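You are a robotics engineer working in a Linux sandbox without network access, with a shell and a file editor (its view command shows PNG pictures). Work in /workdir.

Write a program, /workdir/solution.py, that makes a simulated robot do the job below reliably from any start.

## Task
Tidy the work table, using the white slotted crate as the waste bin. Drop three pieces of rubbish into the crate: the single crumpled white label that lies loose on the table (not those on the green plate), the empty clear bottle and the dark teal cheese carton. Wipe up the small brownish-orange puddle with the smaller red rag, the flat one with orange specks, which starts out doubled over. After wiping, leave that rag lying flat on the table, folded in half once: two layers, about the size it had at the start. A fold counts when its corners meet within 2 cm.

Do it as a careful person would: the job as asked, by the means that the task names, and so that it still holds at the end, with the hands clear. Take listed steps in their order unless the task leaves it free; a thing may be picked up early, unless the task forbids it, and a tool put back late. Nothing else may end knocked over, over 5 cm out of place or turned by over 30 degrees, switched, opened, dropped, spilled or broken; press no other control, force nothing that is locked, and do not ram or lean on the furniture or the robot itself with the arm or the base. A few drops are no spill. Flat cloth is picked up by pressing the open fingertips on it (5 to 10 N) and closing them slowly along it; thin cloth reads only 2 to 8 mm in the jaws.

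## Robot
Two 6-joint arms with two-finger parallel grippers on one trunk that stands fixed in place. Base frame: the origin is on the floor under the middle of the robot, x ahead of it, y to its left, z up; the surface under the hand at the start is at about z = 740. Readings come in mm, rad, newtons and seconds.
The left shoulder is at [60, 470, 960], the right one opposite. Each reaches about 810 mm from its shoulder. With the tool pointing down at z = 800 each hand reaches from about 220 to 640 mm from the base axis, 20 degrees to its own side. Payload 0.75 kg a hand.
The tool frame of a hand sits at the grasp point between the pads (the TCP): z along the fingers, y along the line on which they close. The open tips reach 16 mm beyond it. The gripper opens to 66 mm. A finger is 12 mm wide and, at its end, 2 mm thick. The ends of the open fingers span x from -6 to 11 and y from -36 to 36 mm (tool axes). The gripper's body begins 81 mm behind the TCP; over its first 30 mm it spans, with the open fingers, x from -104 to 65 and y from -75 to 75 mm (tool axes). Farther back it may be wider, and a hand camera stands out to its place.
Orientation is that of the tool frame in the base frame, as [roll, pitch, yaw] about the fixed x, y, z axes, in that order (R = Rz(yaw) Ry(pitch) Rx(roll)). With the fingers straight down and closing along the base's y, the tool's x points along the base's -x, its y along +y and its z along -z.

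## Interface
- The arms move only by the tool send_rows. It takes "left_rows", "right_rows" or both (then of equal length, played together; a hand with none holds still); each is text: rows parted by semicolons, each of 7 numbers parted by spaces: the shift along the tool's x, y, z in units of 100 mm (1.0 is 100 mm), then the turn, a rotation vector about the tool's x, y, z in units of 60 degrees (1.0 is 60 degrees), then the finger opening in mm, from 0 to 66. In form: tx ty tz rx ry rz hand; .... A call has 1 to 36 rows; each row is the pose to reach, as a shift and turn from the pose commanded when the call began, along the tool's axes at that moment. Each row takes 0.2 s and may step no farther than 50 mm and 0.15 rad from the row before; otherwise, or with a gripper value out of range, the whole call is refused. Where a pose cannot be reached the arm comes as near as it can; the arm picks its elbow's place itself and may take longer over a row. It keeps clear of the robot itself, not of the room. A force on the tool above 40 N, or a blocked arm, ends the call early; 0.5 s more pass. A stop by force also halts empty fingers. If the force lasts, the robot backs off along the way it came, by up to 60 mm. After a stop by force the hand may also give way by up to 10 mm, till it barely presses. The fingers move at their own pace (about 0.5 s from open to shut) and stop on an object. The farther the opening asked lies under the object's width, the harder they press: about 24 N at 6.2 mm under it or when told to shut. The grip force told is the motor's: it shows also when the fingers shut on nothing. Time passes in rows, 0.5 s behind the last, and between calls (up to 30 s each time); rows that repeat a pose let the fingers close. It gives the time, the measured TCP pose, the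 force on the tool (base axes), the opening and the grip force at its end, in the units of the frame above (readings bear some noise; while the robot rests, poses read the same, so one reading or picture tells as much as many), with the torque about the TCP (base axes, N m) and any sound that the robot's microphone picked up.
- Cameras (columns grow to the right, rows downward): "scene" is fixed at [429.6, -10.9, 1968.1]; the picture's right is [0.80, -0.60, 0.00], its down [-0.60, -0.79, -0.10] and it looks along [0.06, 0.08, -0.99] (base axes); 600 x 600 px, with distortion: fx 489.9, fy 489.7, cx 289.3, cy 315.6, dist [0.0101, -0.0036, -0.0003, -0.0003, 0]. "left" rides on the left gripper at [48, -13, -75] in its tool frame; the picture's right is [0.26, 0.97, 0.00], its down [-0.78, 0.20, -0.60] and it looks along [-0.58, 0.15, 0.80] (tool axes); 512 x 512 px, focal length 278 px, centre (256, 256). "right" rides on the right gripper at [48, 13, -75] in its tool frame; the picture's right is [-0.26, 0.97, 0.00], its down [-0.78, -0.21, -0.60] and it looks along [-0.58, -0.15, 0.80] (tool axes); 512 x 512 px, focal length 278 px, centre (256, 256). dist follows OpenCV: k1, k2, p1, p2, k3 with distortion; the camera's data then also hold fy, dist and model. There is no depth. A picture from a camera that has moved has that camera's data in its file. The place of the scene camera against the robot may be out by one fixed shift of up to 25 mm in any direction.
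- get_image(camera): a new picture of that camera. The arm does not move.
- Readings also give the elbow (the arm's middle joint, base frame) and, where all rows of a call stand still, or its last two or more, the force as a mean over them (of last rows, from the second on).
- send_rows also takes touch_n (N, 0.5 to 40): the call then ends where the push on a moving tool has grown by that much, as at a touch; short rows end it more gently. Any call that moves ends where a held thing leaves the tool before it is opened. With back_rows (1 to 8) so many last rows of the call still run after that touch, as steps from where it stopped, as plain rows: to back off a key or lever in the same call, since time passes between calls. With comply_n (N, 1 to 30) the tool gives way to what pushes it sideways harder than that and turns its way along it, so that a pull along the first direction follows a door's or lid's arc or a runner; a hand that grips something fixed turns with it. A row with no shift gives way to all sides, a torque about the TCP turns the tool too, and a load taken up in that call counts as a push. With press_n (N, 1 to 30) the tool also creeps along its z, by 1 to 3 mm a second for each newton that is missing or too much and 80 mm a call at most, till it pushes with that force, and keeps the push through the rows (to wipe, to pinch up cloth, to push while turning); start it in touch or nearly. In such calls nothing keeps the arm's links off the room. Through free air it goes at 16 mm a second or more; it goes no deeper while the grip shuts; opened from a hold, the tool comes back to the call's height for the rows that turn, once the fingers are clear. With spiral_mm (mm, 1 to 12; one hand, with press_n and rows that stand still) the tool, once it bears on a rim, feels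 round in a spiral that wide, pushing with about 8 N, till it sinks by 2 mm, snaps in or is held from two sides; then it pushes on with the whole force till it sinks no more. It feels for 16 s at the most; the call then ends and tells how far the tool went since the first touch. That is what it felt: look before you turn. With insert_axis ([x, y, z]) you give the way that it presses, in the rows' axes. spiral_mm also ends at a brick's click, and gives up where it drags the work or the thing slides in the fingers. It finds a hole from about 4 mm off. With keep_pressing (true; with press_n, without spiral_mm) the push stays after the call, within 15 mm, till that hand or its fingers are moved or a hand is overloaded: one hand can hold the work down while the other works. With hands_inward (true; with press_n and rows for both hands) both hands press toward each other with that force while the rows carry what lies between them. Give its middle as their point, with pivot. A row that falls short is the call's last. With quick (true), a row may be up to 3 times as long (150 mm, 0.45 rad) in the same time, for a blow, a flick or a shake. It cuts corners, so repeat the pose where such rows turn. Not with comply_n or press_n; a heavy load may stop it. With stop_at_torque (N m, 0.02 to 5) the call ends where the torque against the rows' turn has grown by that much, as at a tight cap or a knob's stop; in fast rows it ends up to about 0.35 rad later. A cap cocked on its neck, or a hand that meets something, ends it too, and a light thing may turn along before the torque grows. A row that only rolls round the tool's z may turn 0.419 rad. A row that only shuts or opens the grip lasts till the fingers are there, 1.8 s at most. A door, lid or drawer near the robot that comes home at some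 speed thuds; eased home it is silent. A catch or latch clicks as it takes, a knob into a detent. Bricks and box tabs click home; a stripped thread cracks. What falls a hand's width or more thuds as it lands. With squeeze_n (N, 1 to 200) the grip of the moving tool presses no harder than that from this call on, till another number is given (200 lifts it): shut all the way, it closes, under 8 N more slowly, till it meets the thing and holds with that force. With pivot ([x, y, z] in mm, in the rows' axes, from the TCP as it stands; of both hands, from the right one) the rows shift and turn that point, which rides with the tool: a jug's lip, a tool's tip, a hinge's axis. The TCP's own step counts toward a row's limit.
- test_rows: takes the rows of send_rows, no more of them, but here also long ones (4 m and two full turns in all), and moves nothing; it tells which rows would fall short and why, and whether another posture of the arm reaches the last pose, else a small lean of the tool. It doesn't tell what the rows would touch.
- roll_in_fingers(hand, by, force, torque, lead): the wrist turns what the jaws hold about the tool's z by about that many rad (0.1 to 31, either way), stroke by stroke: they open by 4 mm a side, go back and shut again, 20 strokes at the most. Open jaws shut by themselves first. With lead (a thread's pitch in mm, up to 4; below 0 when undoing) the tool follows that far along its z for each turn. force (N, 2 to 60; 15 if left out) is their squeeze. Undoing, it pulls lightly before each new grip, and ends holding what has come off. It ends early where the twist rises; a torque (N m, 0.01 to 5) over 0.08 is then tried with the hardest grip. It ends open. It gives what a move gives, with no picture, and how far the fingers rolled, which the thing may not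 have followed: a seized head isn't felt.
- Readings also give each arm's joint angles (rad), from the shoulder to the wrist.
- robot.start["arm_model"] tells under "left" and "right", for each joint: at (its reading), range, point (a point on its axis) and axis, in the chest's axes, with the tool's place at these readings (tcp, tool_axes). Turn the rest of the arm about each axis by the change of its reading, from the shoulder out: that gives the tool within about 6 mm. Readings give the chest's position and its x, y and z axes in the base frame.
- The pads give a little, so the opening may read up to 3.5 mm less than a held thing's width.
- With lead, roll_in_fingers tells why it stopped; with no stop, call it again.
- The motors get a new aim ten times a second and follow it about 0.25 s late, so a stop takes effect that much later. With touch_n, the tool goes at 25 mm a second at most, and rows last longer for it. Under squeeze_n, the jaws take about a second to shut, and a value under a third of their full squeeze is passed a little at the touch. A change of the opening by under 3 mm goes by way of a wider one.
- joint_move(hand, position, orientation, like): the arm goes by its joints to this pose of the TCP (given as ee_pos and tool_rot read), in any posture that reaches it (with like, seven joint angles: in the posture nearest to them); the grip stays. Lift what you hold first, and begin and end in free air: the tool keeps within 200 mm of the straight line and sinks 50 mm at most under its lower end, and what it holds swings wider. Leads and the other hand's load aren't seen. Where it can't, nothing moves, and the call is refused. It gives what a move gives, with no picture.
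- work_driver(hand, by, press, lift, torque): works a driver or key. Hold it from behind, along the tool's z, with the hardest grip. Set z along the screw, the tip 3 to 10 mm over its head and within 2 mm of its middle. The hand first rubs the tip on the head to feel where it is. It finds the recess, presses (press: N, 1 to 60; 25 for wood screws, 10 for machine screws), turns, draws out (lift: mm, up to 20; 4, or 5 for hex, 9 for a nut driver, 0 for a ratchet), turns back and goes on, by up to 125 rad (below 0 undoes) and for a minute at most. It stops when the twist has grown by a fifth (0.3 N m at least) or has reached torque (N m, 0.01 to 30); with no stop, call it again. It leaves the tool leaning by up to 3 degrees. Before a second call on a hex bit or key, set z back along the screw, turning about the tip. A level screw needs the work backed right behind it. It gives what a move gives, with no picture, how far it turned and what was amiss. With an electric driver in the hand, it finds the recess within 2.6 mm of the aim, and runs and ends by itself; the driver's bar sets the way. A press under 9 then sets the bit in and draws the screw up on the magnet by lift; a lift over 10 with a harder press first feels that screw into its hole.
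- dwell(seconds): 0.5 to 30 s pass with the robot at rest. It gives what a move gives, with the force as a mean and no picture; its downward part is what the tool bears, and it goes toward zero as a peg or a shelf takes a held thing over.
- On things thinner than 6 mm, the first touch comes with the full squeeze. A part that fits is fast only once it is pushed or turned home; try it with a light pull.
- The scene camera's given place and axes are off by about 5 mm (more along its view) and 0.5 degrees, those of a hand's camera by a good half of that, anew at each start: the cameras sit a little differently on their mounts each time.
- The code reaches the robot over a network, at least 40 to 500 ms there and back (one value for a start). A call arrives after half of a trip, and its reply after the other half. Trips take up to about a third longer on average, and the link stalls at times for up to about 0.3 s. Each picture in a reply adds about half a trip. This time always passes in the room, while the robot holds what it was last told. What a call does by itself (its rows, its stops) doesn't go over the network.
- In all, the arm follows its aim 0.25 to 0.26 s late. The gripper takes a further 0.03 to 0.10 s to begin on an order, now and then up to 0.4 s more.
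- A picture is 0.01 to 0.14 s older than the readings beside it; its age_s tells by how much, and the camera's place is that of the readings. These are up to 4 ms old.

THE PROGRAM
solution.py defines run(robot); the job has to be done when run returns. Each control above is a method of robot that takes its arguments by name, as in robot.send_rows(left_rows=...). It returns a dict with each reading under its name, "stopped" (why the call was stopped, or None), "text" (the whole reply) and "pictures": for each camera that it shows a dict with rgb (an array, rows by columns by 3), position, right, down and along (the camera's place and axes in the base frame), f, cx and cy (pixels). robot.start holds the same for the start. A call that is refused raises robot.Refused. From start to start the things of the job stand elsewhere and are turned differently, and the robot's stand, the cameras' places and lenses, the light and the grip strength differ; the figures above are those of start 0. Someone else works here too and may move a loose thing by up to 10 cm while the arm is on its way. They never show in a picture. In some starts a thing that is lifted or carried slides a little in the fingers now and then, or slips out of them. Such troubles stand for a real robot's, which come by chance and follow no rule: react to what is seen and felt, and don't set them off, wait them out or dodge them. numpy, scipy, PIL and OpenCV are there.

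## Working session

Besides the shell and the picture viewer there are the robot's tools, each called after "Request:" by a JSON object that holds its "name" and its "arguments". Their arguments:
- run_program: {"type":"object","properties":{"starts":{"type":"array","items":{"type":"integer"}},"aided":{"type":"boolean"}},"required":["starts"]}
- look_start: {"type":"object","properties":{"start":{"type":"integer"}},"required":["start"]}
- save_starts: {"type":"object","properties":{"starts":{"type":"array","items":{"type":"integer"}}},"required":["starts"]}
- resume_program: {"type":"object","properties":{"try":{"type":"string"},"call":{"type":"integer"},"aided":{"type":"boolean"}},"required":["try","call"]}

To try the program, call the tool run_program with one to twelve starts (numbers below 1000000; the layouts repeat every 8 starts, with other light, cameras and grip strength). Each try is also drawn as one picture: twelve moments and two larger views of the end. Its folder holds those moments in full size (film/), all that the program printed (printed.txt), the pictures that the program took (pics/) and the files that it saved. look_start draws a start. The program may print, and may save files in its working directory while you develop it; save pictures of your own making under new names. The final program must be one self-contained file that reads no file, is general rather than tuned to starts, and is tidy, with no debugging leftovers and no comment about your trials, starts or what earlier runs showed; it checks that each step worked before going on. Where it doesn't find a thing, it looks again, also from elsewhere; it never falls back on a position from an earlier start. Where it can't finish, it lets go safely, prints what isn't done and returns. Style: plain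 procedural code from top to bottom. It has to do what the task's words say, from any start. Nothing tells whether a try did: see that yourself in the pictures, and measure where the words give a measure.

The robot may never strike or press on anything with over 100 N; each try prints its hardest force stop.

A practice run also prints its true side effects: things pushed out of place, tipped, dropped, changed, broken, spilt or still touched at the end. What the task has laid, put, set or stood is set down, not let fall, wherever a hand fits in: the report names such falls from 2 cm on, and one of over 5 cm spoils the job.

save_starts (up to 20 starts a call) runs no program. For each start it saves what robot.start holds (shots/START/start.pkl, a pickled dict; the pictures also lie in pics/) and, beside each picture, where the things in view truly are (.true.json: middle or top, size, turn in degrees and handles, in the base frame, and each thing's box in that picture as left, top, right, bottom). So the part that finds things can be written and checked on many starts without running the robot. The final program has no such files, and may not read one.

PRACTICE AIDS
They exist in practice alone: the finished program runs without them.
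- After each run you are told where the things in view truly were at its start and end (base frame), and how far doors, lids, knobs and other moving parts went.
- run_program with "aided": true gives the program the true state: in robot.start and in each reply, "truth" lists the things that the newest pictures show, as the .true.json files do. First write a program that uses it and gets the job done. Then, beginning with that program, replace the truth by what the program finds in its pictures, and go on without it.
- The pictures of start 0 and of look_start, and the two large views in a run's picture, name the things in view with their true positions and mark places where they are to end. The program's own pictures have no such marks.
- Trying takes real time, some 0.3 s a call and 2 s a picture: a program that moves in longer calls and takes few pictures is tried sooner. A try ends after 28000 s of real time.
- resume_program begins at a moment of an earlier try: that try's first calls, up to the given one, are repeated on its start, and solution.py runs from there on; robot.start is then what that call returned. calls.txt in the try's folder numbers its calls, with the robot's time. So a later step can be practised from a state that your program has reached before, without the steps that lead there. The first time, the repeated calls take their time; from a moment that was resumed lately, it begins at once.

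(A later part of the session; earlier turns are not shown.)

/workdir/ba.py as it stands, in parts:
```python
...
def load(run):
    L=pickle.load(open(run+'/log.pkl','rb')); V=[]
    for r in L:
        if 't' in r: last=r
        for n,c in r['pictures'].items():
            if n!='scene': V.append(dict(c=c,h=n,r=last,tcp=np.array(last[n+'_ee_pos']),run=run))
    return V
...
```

View /workdir/v/a.png

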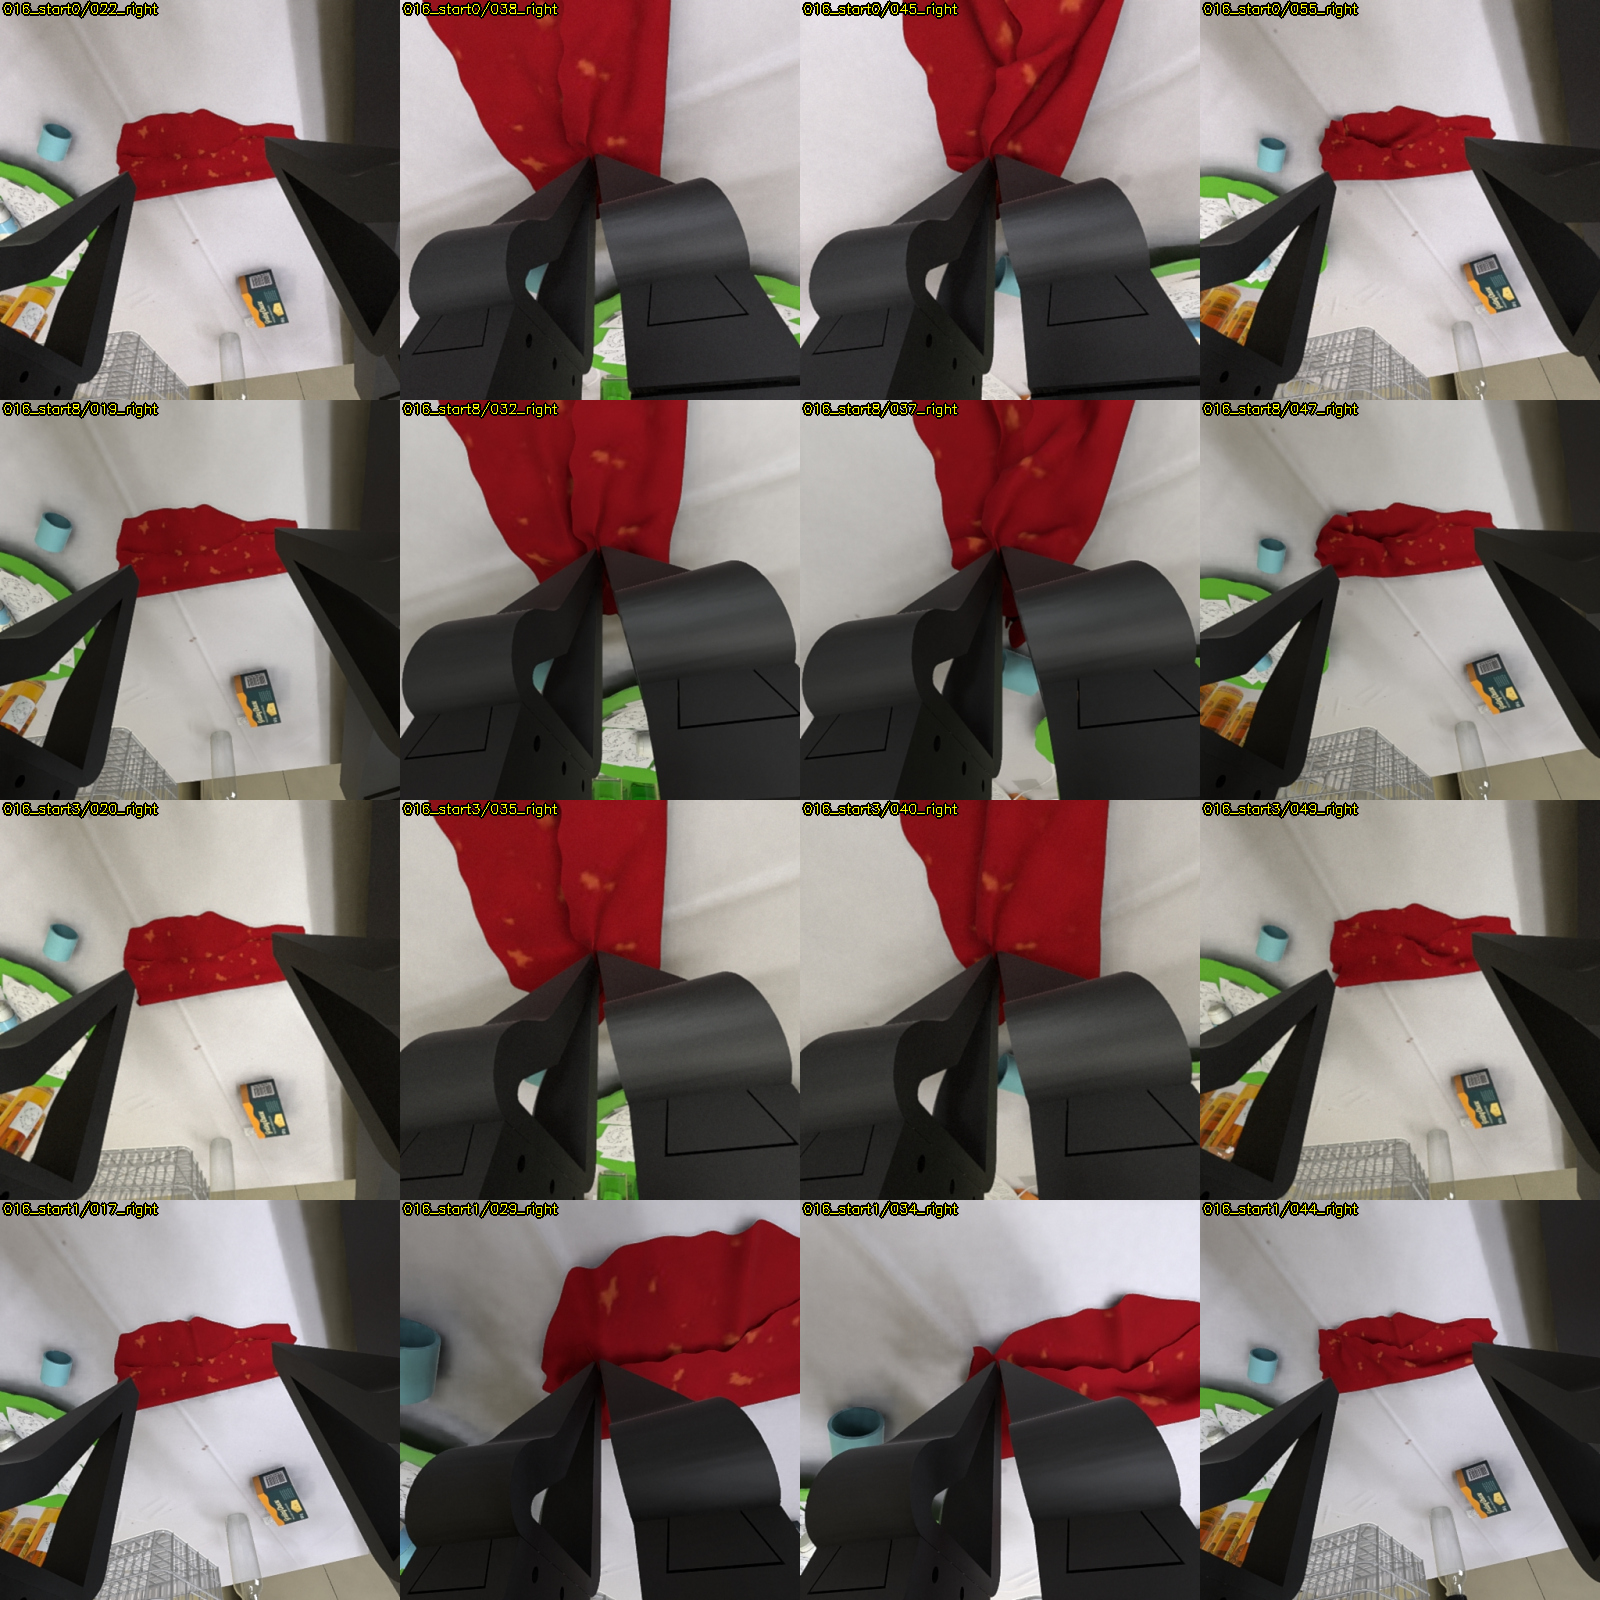

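```bash
cd /workdir && ls && cat p_motion.py
```

```text
ba.pkl
ba.py
ba2.pkl
ba2.py
cal.py
dbg.py
info.py
kin.py
last.sh
mont.py
p_motion.py
pics
pnp.py
runs
shots
solution.py
start0
t1.py
v
vis.py
x.py
xlib.py
"""Tidy the work table: bin the rubbish, wipe up the puddle, leave the rag folded.

Lengths are in mm and angles in degrees, in the robot's base frame. A pose is a 4 x 4 matrix.
"""
import cv2
import numpy as np
from scipy.optimize import least_squares
from scipy.spatial.transform import Rotation

TABLE = 740.0
TIP = 16.0                      # the fingertips lie this far beyond the TCP
OPEN = 66.0
UPPER_ARM, FOREARM, HAND = 305.8, 300.0, 200.0
JOINT_LOW = np.radians([-170, -85, 12, -100, 14, -170])
JOINT_HIGH = np.radians([170, 80.5, 162, 100, 124, 170])
DOWN = np.array([0.0, 0.0, -1.0])

STATE = {}                      # the robot, its last reply, and what is known of each arm


class Trouble(Exception):
    """A step cannot be done."""


# ---------------------------------------------------------------- geometry

def heading(angle):
    return np.array([np.cos(np.radians(angle)), np.sin(np.radians(angle))])


def bearing(vector):
    return np.degrees(np.arctan2(vector[1], vector[0]))


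def wrap(angle, period=360):
    return (angle + period / 2) % period - period / 2


def length(vector):
    return float(np.linalg.norm(vector))


def turning(vector):
    return Rotation.from_rotvec(vector, degrees=True).as_matrix()


def make_pose(point, axes):
    pose = np.eye(4)
    pose[:3, :3], pose[:3, 3] = axes, point
    return pose


def pose_at(xy, z, yaw, lean=(0, 0)):
    """Fingers down, hand camera looking along `yaw`; the fingers then lean along the vector `lean`."""
    axes = turning([lean[1], -lean[0], 0]) @ turning([0, 0, yaw]) @ np.diag([-1.0, 1.0, -1.0])
    return make_pose([xy[0], xy[1], z], axes)


def shifted(pose, xy=(0, 0), z=0):
    return make_pose(pose[:3, 3] + [xy[0], xy[1], z], pose[:3, :3])


def joints(hand, pose):
    """Waist, upper arm, elbow and wrist angles for a pose, or None where the arm cannot take it."""
    axes = STATE[hand]['twist'].T @ pose[:3, :3]
    x, y, z = pose[:3, 3] - HAND * axes[:, 2] - STATE[hand]['shoulder']
    cosine = (x * x + y * y + z * z - UPPER_ARM ** 2 - FOREARM ** 2) / (2 * UPPER_ARM * FOREARM)
    bend = np.arccos(np.clip(cosine, -1, 1))
    upper = np.arctan2(np.hypot(x, y), z) - np.arctan2(FOREARM * np.sin(bend), UPPER_ARM + FOREARM * cosine)
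    waist = np.arctan2(y, x)
    wrist = Rotation.from_euler('ZY', [waist, upper + bend]).inv() * Rotation.from_matrix(axes)
    angles = np.r_[waist, upper, bend, wrist.as_euler('ZYZ')]
    return angles if np.all((angles > JOINT_LOW) & (angles < JOINT_HIGH)) else None


def pose_of_joints(hand, angles):
    waist, upper, bend = angles[:3]
    forearm = Rotation.from_euler('ZY', [waist, upper + bend])
    tool = forearm * Rotation.from_euler('ZYZ', angles[3:])
    point = (Rotation.from_euler('ZY', [waist, upper]).apply([0, 0, UPPER_ARM])
             + forearm.apply([0, 0, FOREARM]) + tool.apply([0, 0, HAND]))
    return make_pose(STATE[hand]['shoulder'] + point, STATE[hand]['twist'] @ tool.as_matrix())


def outward(hand, xy):
    return bearing(np.asarray(xy) - STATE[hand]['shoulder'][:2])


def within_reach(hand, xy, z, yaw, spare=14):
    """The pose at this place with the least outward lean that leaves some reach to spare."""
    out = heading(outward(hand, xy))
    for lean in range(0, 56, 2):
        pose = pose_at(xy, z, yaw, lean * out)
        if all(joints(hand, shifted(pose, spare * k * out, -spare * abs(k))) is not None for k in (0, 1)):
            return pose
    return None


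# ---------------------------------------------------------------- motion

def begin(robot):
    STATE.update(robot=robot, reply=robot.start)
    for hand in ('left', 'right'):
        shoulder = np.add(robot.start['chest position'], robot.start['arm_model'][hand]['point'][1])
        STATE[hand] = {'shoulder': shoulder, 'twist': np.eye(3), 'mount': np.zeros(3), 'grip': width(hand)}
        STATE[hand]['aim'] = measured(hand)


def measured(hand):
    axes = Rotation.from_euler('xyz', STATE['reply'][hand + '_tool_rot']).as_matrix()
    return make_pose(STATE['reply'][hand + '_ee_pos'], STATE[hand]['twist'] @ axes)


def place(hand):
    return np.array(STATE['reply'][hand + '_ee_pos'])


def width(hand):
    return STATE['reply'][hand + '_grip_width']


def aim(hand):
    return STATE[hand]['aim']


def play(hand, poses, grip=None, hold=0, **options):
    """Send the hand through the poses while the fingers go to `grip`. True if nothing stopped it."""
    arm = STATE[hand]
    grips = np.linspace(arm['grip'], arm['grip'] if grip is None else grip, len(poses) + 1)[1:]
    steps = list(zip(poses, grips)) + [(poses[-1], grips[-1])] * hold
    sunk = 0.0
    for first in range(0, len(steps), 24):
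        batch = [(shifted(pose, z=sunk), opening) for pose, opening in steps[first:first + 24]]
        axes = arm['twist'].T @ arm['aim'][:3, :3]
        rows = [np.r_[axes.T @ (pose - arm['aim'])[:3, 3] / 100,
                      Rotation.from_matrix(arm['aim'][:3, :3].T @ pose[:3, :3]).as_rotvec(degrees=True) / 60,
                      np.clip(opening, 0, OPEN)] for pose, opening in batch]
        if 'press_n' in options:
            options['insert_axis'] = (axes.T @ DOWN).tolist()
        text = ';'.join(' '.join(f'{value:.5f}' for value in row) for row in rows)
        reply = STATE['reply'] = STATE['robot'].send_rows(**{hand + '_rows': text}, **options)
        arm['aim'], arm['grip'] = batch[-1]
        if reply['stopped'] or 'out of reach' in reply['text']:
            arm['aim'] = measured(hand)
            return False
        if 'press_n' in options:
            creep = place(hand)[2] - 16 - arm['aim'][2, 3]      # pressing leaves the aim under the hand
            arm['aim'], sunk = shifted(arm['aim'], z=creep), sunk + creep
    return True


def slide(hand, goal, grip=None, step=30, rows=1, **options):
    """Move in a straight line, at most `step` mm a row."""
    start = aim(hand)
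    shift = (goal - start)[:3, 3]
    turn = Rotation.from_matrix(goal[:3, :3] @ start[:3, :3].T).as_rotvec(degrees=True)
    count = int(np.ceil(max(rows, length(shift) / step, length(turn) / 7)))
    poses = [make_pose(start[:3, 3] + share * shift, turning(share * turn) @ start[:3, :3])
             for share in np.arange(1, count + 1) / count]
    return play(hand, poses, grip, **options)


def nudge(hand, xy=(0, 0), z=0, **options):
    return slide(hand, shifted(aim(hand), xy, z), **options)


def swing(hand, goal, grip=None, step=40):
    """Move through free air by the joints, no lower than the straight line."""
    first, last = joints(hand, aim(hand)), joints(hand, goal)
    if first is None or last is None:
        return slide(hand, goal, grip, step)
    for count in range(1, 200):
        poses = [aim(hand)]
        for share in np.arange(1, count + 1) / count:
            pose = pose_of_joints(hand, first + share * (last - first))
            poses.append(shifted(pose, z=max(0, aim(hand)[2, 3] * (1 - share) + goal[2, 3] * share - pose[2, 3])))
        if all(length((b - a)[:3, 3]) < step and length((b - a)[:3, :3]) < 0.19 for a, b in zip(poses, poses[1:])):
            break
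    return play(hand, poses[1:], grip)


def settle(hand, point, across=1.5, upright=4):
    """The soft joints trail their aim: move the aim until the readings show the point."""
    for _ in range(5):
        miss = point - place(hand)
        if abs(miss[2]) < upright:
            miss[2] = 0
            if length(miss) < across:
                return True
        if not nudge(hand, miss[:2], miss[2]):
            break
    return length(point - place(hand)) < 3 * upright


def press(hand, force):
    """Creep straight down until the fingertips bear with this force."""
    for turn in range(5):
        height = place(hand)[2]
        nudge(hand, rows=8, press_n=force)
        if turn and abs(place(hand)[2] - height) < 0.7:
            break


def rise(hand, height, **options):
    """Let off the sideways lag of the joints, then go straight up."""
    here = place(hand)
    slide(hand, make_pose([here[0], here[1], aim(hand)[2, 3]], aim(hand)[:3, :3]))
    return slide(hand, make_pose(here + [0, 0, height + 8], aim(hand)[:3, :3]), **options)


def tips_on(xy, z, yaw, lean=(0, 0)):
    """The pose that puts the middle of the fingertips at this place."""
    pose = pose_at(xy, z, yaw, lean)
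    return make_pose(pose[:3, 3] - TIP * pose[:3, 2], pose[:3, :3])


def touch_down(hand, pose, grip, force):
    slide(hand, shifted(pose, z=50), grip)
    slide(hand, shifted(pose, z=4), step=15)
    settle(hand, pose[:3, 3] + [0, 0, 14], upright=8)
    press(hand, force)
```

```bash
cd /workdir && cat dbg.py x.py vis.py mont.py last.sh cal.py; ls runs | tail -20; ls shots/0 shots/0/pics
```

```text
import pickle
np.set_printoptions(suppress=True,precision=1,linewidth=200)
LOG=[]; TR={}
KEYS= {0: [429.6, -10.9, 1968.1], 1: [706.4, -199.6, 1883.9], 2: [788.0, 40.8, 1895.3], 3: [678.6, -132.3, 1934.5], 4: [872.2, -74.8, 1847.6], 5: [740.2, 478.4, 1941.4], 6: [759.2, 31.4, 1984.7], 7: [779.5, 361.3, 1975.8], 8: [733.1, 329.8, 1955.0], 9: [677.0, -138.9, 1908.4], 10: [757.8, -147.8, 1867.1], 11: [878.8, 174.1, 1924.8], 12: [612.5, 366.6, 1905.9], 13: [897.9, 390.3, 1915.5], 14: [923.6, 164.0, 1953.9], 15: [512.0, -174.4, 2315.3]}
def which(robot):
    p=robot.start['pictures']['scene']['position']
    return min(KEYS,key=lambda i:np.linalg.norm(p-KEYS[i]))
class Spy:
    def __init__(s,r): s.r=r; s.start=r.start; s.Refused=r.Refused; s.note(r.start,'start',{})
    def note(s,r,n,k):
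        TR.update({t['name']:t for t in r.get('truth',[])}); LOG.append(dict(r,call=n,args=k,aims={h:STATE[h]['aim'].copy() for h in('left','right') if h in STATE and 'aim' in STATE[h]}))
        if r.get('stopped') or 'out of reach' in r.get('text',''): print('  !',len(LOG)-1,[x[:60] for x in r if 'stopped ' in x or 'reach' in x],str(r.get('stopped'))[:70])
    def __getattr__(s,n):
        def f(**k):
            r=getattr(s.r,n)(**k); s.note(r,n,k); return r
        return f
def pic(c): return STATE['robot'].get_image(camera=c)['pictures'][c]
def say(tag,name='crumpled label'):
    t=TR.get(name)
    if t is None: print(tag,'unseen'); return
    C=np.array(t['own_corners']); print(tag,*np.array(t['centre']).astype(int),'sides',*np.linalg.norm(C-np.roll(C,1,0),axis=1).astype(int),'top',int(t['top_z']),'open',t['lies_open'],'g',width('left'),width('right'))
def xy(name): return np.array(TR[name]['centre'][:2])
def run(robot):
    try:
        begin(Spy(robot)); test(which(robot) if robot.start['pictures'].get('scene') else -1)
    finally: pickle.dump(LOG,open('log.pkl','wb'))
def corners(): return np.array(TR['small rag']['own_corners'])
def frame():
    C=corners(); A=np.array([[9.7,55.2],[187.7,89.9]]); t=bearing(C[3,:2]-C[0,:2])+bearing(A[1]-A[0]); u=heading(t); n=heading(t-90)
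    o=(C[0,:2]+C[3,:2])/2-A.mean(0)@np.array([u,n]); return o,u,n,t
def rag(tag,F=None):
    t=TR['small rag']; C=corners(); o,u,n,a=F or frame(); Q=np.c_[(C[:,:2]-o)@u,(C[:,:2]-o)@n,C[:,2]-740]; p=place('right')
    print(tag,*[','.join(map(str,c)) for c in Q.round().astype(int)],'gaps',*np.linalg.norm(C[[0,3]]-C[[1,2]],axis=1).round().astype(int),'top',int(t['top_z']),t['lies_open'],'tcp',int((p[:2]-o)@u),int((p[:2]-o)@n),int(p[2]),'g',width('right'),'' if F else 'o %d %d a %d'%(*o,a))
def shut(h,n,rows=8):
    for i in range(3):
        if nudge(h,grip=0,rows=rows,hold=3,press_n=n): break
        STATE[h]['grip']=width(h); press(h,n)
def to(h,point,turn=0,step=4,upright=2):
    slide(h,make_pose(aim(h)[:3,3]+point-place(h),turning([0,0,turn])@aim(h)[:3,:3]),step=step); settle(h,point,across=3,upright=upright)
def view(h):
    o,u,n,t=frame(); swing(h,pose_at(o+105*u+45*n-45*heading(t+90),900,t+90),66); pic(h)
def test(k):
    h='right'; swing('left',pose_at([260,330],1000,-30)); pic('scene'); o,u,n,t=frame()
    swing(h,pose_at(o+105*u+100*n,930,t+90),66); pic(h)
    touch_down(h,tips_on(o+113*u+72*n,TABLE,t+90),10,4); rag('on')
    nudge(h,190*n-25*u,step=6 if k!=1 else 12,press_n=4); rag('wiped'); rise(h,40,step=10); view(h); rag('left')
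    F=o,u,n,t=frame(); g,L,a,b,yaw={0:(24,12,178,35,0),8:(18,15,178,38,0),3:(24,20,170,36,0),1:(24,12,176,44,90)}[k]
    touch_down(h,tips_on(o+a*u+b*n,TABLE,t+yaw),g,3); rag('touch',F); shut(h,3); rag('pinched',F); p=place(h)
    rise(h,L-8,step=5); settle(h,p+[0,0,L],across=3,upright=2); rag('lifted',F); pic(h)
    to(h,p+np.r_[-5*u+18*n,L],-5); rag('half',F); to(h,p+np.r_[-10*u+36*n,L],-5); rag('pulled',F); pic(h)
    to(h,p+np.r_[-10*u+36*n,5],upright=3); nudge(h,grip=g,rows=5); rag('open',F); rise(h,40,step=10); view(h); rag('end',F); pic('scene')
import numpy as np,cv2,pickle
from scipy.spatial.transform import Rotation as Rot
def proj(c,P):
    P=np.asarray(P,float); d=P-c['position']; z=d@c['along']; x=d@c['right']/z; y=d@c['down']/z
    if 'dist' in c:
        k1,k2,p1,p2,k3=c['dist']; r2=x*x+y*y; s=1+k1*r2+k2*r2*r2+k3*r2**3
        x,y=x*s+2*p1*x*y+p2*(r2+2*x*x), y*s+p1*(r2+2*y*y)+2*p2*x*y
    return np.stack([c['cx']+c['f']*x,c['cy']+c.get('fy',c['f'])*y],-1)
def ortho(c,x0,x1,y0,y1,res,z=740):
    xs=np.arange(x1,x0,-res); ys=np.arange(y1,y0,-res)
    X,Y=np.meshgrid(xs,ys,indexing='ij'); P=np.stack([X,Y,np.full_like(X,z)],-1)
    uv=proj(c,P).astype(np.float32); uv[((P-c['position'])@c['along'])<1]=-10
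    return cv2.remap(c['rgb'],uv[...,0],uv[...,1],cv2.INTER_CUBIC)
import cv2,sys,numpy as np
out=sys.argv[1]; cols=int(sys.argv[2]); sz=int(sys.argv[3]); fs=sys.argv[4:]
ims=[]
for f in fs:
    im=cv2.imread(f); im=cv2.resize(im,(sz,int(sz*im.shape[0]/im.shape[1])),interpolation=cv2.INTER_AREA if sz<im.shape[1] else cv2.INTER_CUBIC)
    t='/'.join([f.split('/')[-3][:16],f.split('/')[-1][:-4]]) if f.count('/')>1 else f
    cv2.putText(im,t,(3,13),0,0.45,(0,0,0),3); cv2.putText(im,t,(3,13),0,0.45,(0,255,255),1); ims.append(im)
h=max(i.shape[0] for i in ims)
ims=[cv2.copyMakeBorder(i,0,h-i.shape[0],0,0,0) for i in ims]
while len(ims)%cols: ims.append(np.zeros_like(ims[0]))
cv2.imwrite(out,np.vstack([np.hstack(ims[i:i+cols]) for i in range(0,len(ims),cols)]))
# usage: last.sh cols size [glob]  -> montage of the newest run's pictures
n=$(ls runs | tail -1 | cut -c1-3); python3 mont.py v/a.png $1 $2 $(ls runs/${n}_*/pics/${3:-*}.png | grep -v '/000_')
import cv2,numpy as np,glob,json,sys,re
from scipy.spatial.transform import Rotation as Rot
np.set_printoptions(suppress=True,precision=1,linewidth=200)
im=cv2.imread('runs/010_start8/pics/048_left.png')
C=(np.array([(186,60),(720,250),(386,975),(77,913)])+0.5)/3-0.5+[140,0]
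W=np.array([(-29,61),(29,61),(29,-61),(-29,-61)],float)
H=cv2.getPerspectiveTransform(np.float32(C),np.float32((W*[1,-1]+[29,61])*3)); ref=cv2.warpPerspective(im,H,(174,366),flags=cv2.INTER_CUBIC)
gref=cv2.cvtColor(ref,cv2.COLOR_BGR2GRAY); sift=cv2.SIFT_create(contrastThreshold=0.02); k0,d0=sift.detectAndCompute(gref,None)
def solve(f,cxy):
    c={k:np.array(v) for k,v in json.load(open(f[:-4]+'.json')).items()}; g=cv2.imread(f,0)
    Rc=np.array([c['right'],c['down'],c['along']]); K=np.array([[c['f'],0,c['cx']-.5],[0,c['f'],c['cy']-.5],[0,0,1]])
    A=np.array([[1/3,0,cxy[0]-29-40],[0,-1/3,cxy[1]+61+40],[0,0,1]]); G=K@np.c_[Rc[:,:2],Rc@([0,0,775]-c['position'])]@A
    o=cv2.warpPerspective(g,G,(414,606),flags=cv2.INTER_CUBIC|cv2.WARP_INVERSE_MAP)
    k,d=sift.detectAndCompute(o,None)
    if d is None or len(k)<10: return
    m=[a for a,b in cv2.BFMatcher().knnMatch(d0,d,k=2) if a.distance<0.8*b.distance]
    if len(m)<8: return
    h,inl=cv2.findHomography(np.float32([k0[a.queryIdx].pt for a in m]),np.float32([k[a.trainIdx].pt for a in m]),cv2.RANSAC,2.5)
    if h is None or inl.sum()<10: return
    p=np.float32([k0[a.queryIdx].pt for a in m])[inl[:,0]>0]; q=np.float32([k[a.trainIdx].pt for a in m])[inl[:,0]>0]
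    uv=cv2.perspectiveTransform(q[None].astype(float),G)[0]; P=np.c_[p[:,0]/3-29+cxy[0],61-p[:,1]/3+cxy[1],np.full(len(p),775)]
    ok,r,t=cv2.solvePnP(P,uv,K,None,cv2.Rodrigues(Rc)[0],(-Rc@c['position'])[:,None].copy(),True)
    R=cv2.Rodrigues(r)[0]; return int(inl.sum()),Rot.from_matrix(R.T@Rc).as_rotvec(degrees=True),-R.T@t[:,0]-c['position'],c['position'],c['along']
if __name__=='__main__':
  for f in sorted(sum([glob.glob(a) for a in sys.argv[1:]],[]),key=lambda f:(int(re.search(r'(start|shots/)(\d+)',f)[2])%8,f[-8:],f)):
    s=int(re.search(r'(start|shots/)(\d+)',f)[2]); r=solve(f,(320,100+[0,50,50,0,150,0,50,0][s%8]))
    if r and r[0]>=15: print(s%8,f.replace('/pics','')[5:-4],r[0],'rot',r[1],'dp',r[2].round().astype(int),'at',r[3].astype(int),'look',int(np.degrees(np.arctan2(r[4][1],r[4][0]))))
011_start0
011_start11
011_start12
011_start13
011_start3
011_start4
011_start5
011_start8
012_start0
013_start0
014_start0
014_start3
014_start4
014_start8
015_start0
015_start8
016_start0
016_start1
016_start3
016_start8
shots/0:
pics
start.pkl

shots/0/pics:
000_left.json
000_left.png
000_left.true.json
000_right.json
000_right.png
000_right.true.json
000_scene.json
000_scene.png
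000_scene.true.json
```

View /workdir/start0/pics/000_scene.png

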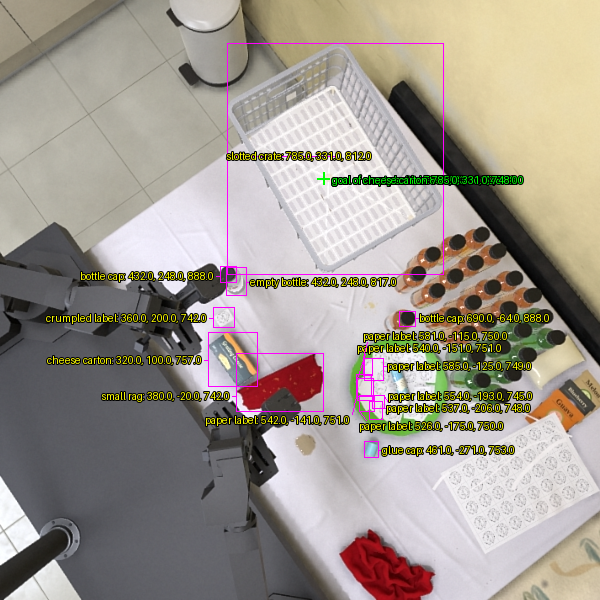

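```bash
cd /workdir && cat runs/016_start0/printed.txt; cat runs/016_start1/printed.txt; cat runs/016_start3/printed.txt; ls runs/016_start0/pics/*.png; cat runs/016_start0/calls.txt | head -50; python3 -c "
import json
d=json.load(open('shots/0/pics/000_scene.true.json'))
for t in d:
    if 'rag' in t['name'] or 'crate' in t['name'] or 'label' in t['name'] or 'pud' in t['name'] or 'spill' in t['name']: print(t)
" | cut -c1-900
```

```text
on 10,55,0 31,47,3 201,59,4 188,90,0 gaps 23 34 top 751 0.68 tcp 115 67 758 g 9.9 o 278 33 a -10
wiped 10,55,0 31,48,3 201,59,4 188,90,0 gaps 23 34 top 751 0.68 tcp 115 70 758 g 9.6 o 222 -135 a -9
left 10,55,0 31,47,3 201,60,4 187,90,0 gaps 23 33 top 751 0.69 tcp 103 90 895 g 66.0 o 222 -134 a -10
touch 10,55,0 31,47,3 201,60,6 188,90,0 gaps 23 33 top 751 0.69 tcp 178 34 758 g 24.0 
pinched 11,55,0 32,47,3 189,54,3 191,77,5 gaps 23 23 top 759 0.61 tcp 178 34 758 g 2.1 
lifted 17,56,0 38,48,3 192,54,14 195,74,1 gaps 23 24 top 770 0.6 tcp 178 34 770 g 2.1 
half 18,53,0 38,46,3 186,73,15 185,85,4 gaps 21 17 top 772 0.54 tcp 174 52 771 g 2.1 
pulled 20,43,0 42,39,3 179,92,15 164,95,7 gaps 22 18 top 772 0.49 tcp 168 70 772 g 2.1 
open 20,43,0 42,38,3 188,83,9 170,94,10 gaps 22 22 top 782 0.52 tcp 167 70 763 g 23.7 
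end 20,43,0 42,38,3 191,94,3 180,99,5 gaps 22 13 top 759 0.6 tcp 104 88 903 g 65.7 
on 10,55,0 31,47,3 200,59,4 188,90,0 gaps 23 34 top 751 0.69 tcp 112 71 757 g 10.3 o 278 82 a -10
wiped 12,56,0 32,46,3 201,58,4 185,89,0 gaps 23 35 top 751 0.67 tcp 111 71 757 g 9.2 o 223 -88 a -10
left 12,56,0 32,47,3 201,59,4 186,90,0 gaps 23 34 top 751 0.67 tcp 102 90 893 g 65.6 o 224 -84 a -13
touch 12,56,0 32,47,3 201,59,3 187,89,0 gaps 23 34 top 751 0.67 tcp 176 43 758 g 23.5 
pinched 13,55,0 36,56,3 186,57,7 177,88,5 gaps 24 31 top 755 0.62 tcp 177 42 758 g 1.6 
lifted 13,55,0 36,56,3 187,59,1 180,90,1 gaps 24 31 top 761 0.64 tcp 176 42 771 g 1.6 
half 13,55,0 36,56,3 183,78,1 180,91,1 gaps 24 13 top 761 0.58 tcp 173 60 771 g 1.6 
pulled 12,54,0 36,56,4 177,96,2 180,91,0 gaps 24 6 top 764 0.53 tcp 167 77 771 g 1.6 
open 13,55,0 36,56,4 189,94,3 183,90,0 gaps 24 8 top 762 0.56 tcp 169 77 765 g 24.3 
end 13,55,0 36,56,4 189,94,3 183,90,0 gaps 24 8 top 762 0.56 tcp 105 90 901 g 65.9 
on 10,55,0 31,46,3 201,60,4 187,90,0 gaps 23 33 top 751 0.69 tcp 114 70 760 g 10.1 o 278 32 a -10
wiped 10,55,0 31,47,3 201,60,4 188,90,0 gaps 23 34 top 751 0.67 tcp 114 73 758 g 9.6 o 218 -139 a -8
left 10,55,0 30,47,3 200,59,4 187,90,0 gaps 22 34 top 751 0.68 tcp 101 91 896 g 66.1 o 217 -141 a -8
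touch 10,55,0 31,47,3 202,58,4 188,89,0 gaps 23 34 top 751 0.68 tcp 170 35 759 g 24.1 
pinched 11,50,0 34,44,3 189,60,4 188,91,0 gaps 23 31 top 758 0.65 tcp 172 33 759 g 1.7 
lifted 12,50,0 36,47,3 190,61,22 187,94,0 gaps 24 39 top 769 0.65 tcp 170 32 780 g 1.7 
half 12,50,0 37,48,3 185,80,21 187,94,0 gaps 25 25 top 768 0.6 tcp 167 51 779 g 1.7 
pulled 12,50,0 37,48,4 178,98,20 187,94,0 gaps 25 23 top 767 0.54 tcp 162 69 778 g 1.7 
open 12,50,0 38,50,4 185,94,1 187,94,0 gaps 26 2 top 758 0.59 tcp 162 69 764 g 24.1 
end 12,50,0 38,50,4 187,95,2 187,94,0 gaps 26 2 top 757 0.6 tcp 107 88 902 g 65.8 
runs/016_start0/pics/000_left.png
runs/016_start0/pics/000_right.png
runs/016_start0/pics/000_scene.png
runs/016_start0/pics/002_scene.png
runs/016_start0/pics/004_right.png
runs/016_start0/pics/022_right.png
runs/016_start0/pics/038_right.png
runs/016_start0/pics/045_right.png
runs/016_start0/pics/055_right.png
runs/016_start0/pics/056_scene.png
1 1.8 s send_rows
2 1.8 s get_image
3 4.7 s send_rows
4 4.8 s get_image
5 6.4 s send_rows
6 7.8 s send_rows
7 8.5 s send_rows
8 9.3 s send_rows
9 10.1 s send_rows
10 12.2 s send_rows
11 14.4 s send_rows
12 16.6 s send_rows
13 21.9 s send_rows
14 24.1 s send_rows
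15 24.9 s send_rows
16 26.9 s send_rows
17 28.2 s send_rows
18 28.3 s get_image
19 31.5 s send_rows
20 32.9 s send_rows
21 33.7 s send_rows
22 35.9 s send_rows
23 38.0 s send_rows
24 41.2 s send_rows
25 42.0 s send_rows
26 43.8 s send_rows
27 44.5 s send_rows
28 45.3 s send_rows
29 46.1 s send_rows
30 46.9 s send_rows
31 46.9 s get_image
32 48.5 s send_rows
33 49.3 s send_rows
34 50.1 s send_rows
35 51.9 s send_rows
36 52.6 s send_rows
37 52.7 s get_image
38 53.9 s send_rows
39 54.7 s send_rows
40 55.5 s send_rows
41 57.2 s send_rows
42 58.0 s send_rows
43 60.0 s send_rows
44 62.9 s send_rows
45 63.0 s get_image
46 63.1 s get_imageTraceback (most recent call last):
  File "<string>", line 5, in <module>
    if 'rag' in t['name'] or 'crate' in t['name'] or 'label' in t['name'] or 'pud' in t['name'] or 'spill' in t['name']: print(t)
                ~^^^^^^^^
TypeError: string indices must be integers, not 'str'
```

```bash
cd /workdir && python3 mont.py v/a.png 2 700 runs/016_start1/pics/022_right.png runs/016_start1/pics/0[3-5]*_right.png; ls runs/016_start1/pics/*.png; python3 -c "
import json
d=json.load(open('shots/0/pics/000_scene.true.json'))
print(d.keys())
for t in d['things'] if 'things' in d else list(d.values())[-1]:
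    if any(k in t['name'] for k in ('small rag','crate','crumpled','pud','spill')): print(t)
" | cut -c1-900; for r in 005 006 007 008; do ls -d runs/${r}_*; done; grep -h -i "gap" runs/008_start8/printed.txt | cut -c1-200
```

```text
runs/016_start1/pics/000_left.png
runs/016_start1/pics/000_right.png
runs/016_start1/pics/000_scene.png
runs/016_start1/pics/002_scene.png
runs/016_start1/pics/004_right.png
runs/016_start1/pics/017_right.png
runs/016_start1/pics/029_right.png
runs/016_start1/pics/034_right.png
runs/016_start1/pics/044_right.png
runs/016_start1/pics/045_scene.png
dict_keys(['time_s', 'things'])
{'name': 'crumpled label', 'centre': [360.0, 200.0, 742.0], 'corners': [[382.0, 216.0, 740.0], [342.0, 220.0, 740.0], [338.0, 184.0, 742.0], [378.0, 180.0, 742.0]], 'top_z': 744.0, 'own_corners': [[342.0, 220.0, 740.0], [338.0, 184.0, 742.0], [378.0, 180.0, 742.0], [382.0, 216.0, 740.0]], 'lies_open': 1.0, 'box': [213, 307, 234, 327]}
{'name': 'slotted crate', 'centre': [785.0, 331.0, 812.0], 'size': [323.0, 461.0, 145.0], 'yaw': -6.0, 'tilt': 0, 'foot_top_z': [740.0, 885.0], 'handles': [[760.0, 108.0, 871.0], [810.0, 554.0, 871.0]], 'box': [227, 43, 443, 274]}
{'name': 'small rag', 'centre': [380.0, -20.0, 742.0], 'corners': [[490.0, -9.0, 742.0], [279.0, 32.0, 742.0], [278.0, -24.0, 740.0], [446.0, -92.0, 740.0]], 'top_z': 751.0, 'own_corners': [[278.0, -24.0, 740.0], [300.0, -20.0, 743.0], [465.0, -64.0, 744.0], [446.0, -92.0, 740.0]], 'lies_open': 0.69, 'box': [236, 353, 323, 411]}
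runs/005_start0
runs/006_start0
runs/007_start0
runs/007_start3
runs/007_start8
runs/008_start0
runs/008_start11
runs/008_start3
runs/008_start8
w1 corners [[228, -133, 740], [250, -129, 743], [413, -172, 751], [389, -195, 754]] gaps [22.6 33.4] top 756.0 open 0.61
w2 corners [[213, -184, 741], [235, -179, 743], [397, -219, 752], [370, -238, 749]] gaps [22.6 33.2] top 753.0 open 0.59
rot corners [[321, -51, 740], [331, -71, 743], [332, -242, 745], [303, -229, 744]] gaps [22.6 31.8] top 751.0 open 0.67
back corners [[325, 61, 757], [342, 54, 774], [323, -83, 744], [295, -70, 744]] gaps [25.  30.9] top 777.0 open 0.54
placed corners [[325, 61, 757], [342, 54, 774], [325, -81, 745], [296, -67, 744]] gaps [25.  32.2] top 777.0 open 0.53
pinned corners [[347, 34, 775], [363, 27, 781], [325, -81, 744], [296, -67, 744]] gaps [18.5 32.2] top 784.0 open 0.47
pinched corners [[346, 33, 775], [362, 26, 781], [334, -82, 741], [304, -62, 750]] gaps [18.5 37.2] top 784.0 open 0.44
half corners [[346, 32, 774], [362, 26, 780], [320, -75, 743], [295, -66, 745]] gaps [18.1 26.6] top 783.0 open 0.43
pulled corners [[347, 32, 772], [362, 26, 779], [302, -66, 747], [294, -67, 744]] gaps [17.6  8.6] top 782.0 open 0.41
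pulled corners [[347, 32, 772], [362, 26, 779], [302, -66, 747], [294, -67, 744]] gaps [17.6  8.6] top 782.0 open 0.41
open corners [[347, 32, 772], [363, 27, 779], [283, -65, 744], [294, -68, 743]] gaps [18.2 11.4] top 782.0 open 0.43
up corners [[347, 32, 772], [363, 27, 779], [283, -65, 744], [294, -68, 743]] gaps [18.2 11.4] top 782.0 open 0.43
end corners [[347, 32, 772], [363, 27, 779], [282, -64, 744], [294, -67, 743]] gaps [18.2 12.4] top 782.0 open 0.43[ WARN:0@0.011] global loadsave.cpp:275 findDecoder imread_('runs/016_start1/pics/022_right.png'): can't open/read file: check file path/integrity
Traceback (most recent call last):
  File "/workdir/mont.py", line 5, in <module>
    im=cv2.imread(f); im=cv2.resize(im,(sz,int(sz*im.shape[0]/im.shape[1])),interpolation=cv2.INTER_AREA if sz<im.shape[1] else cv2.INTER_CUBIC)
                                                  ^^^^^^^^
AttributeError: 'NoneType' object has no attribute 'shape'
```

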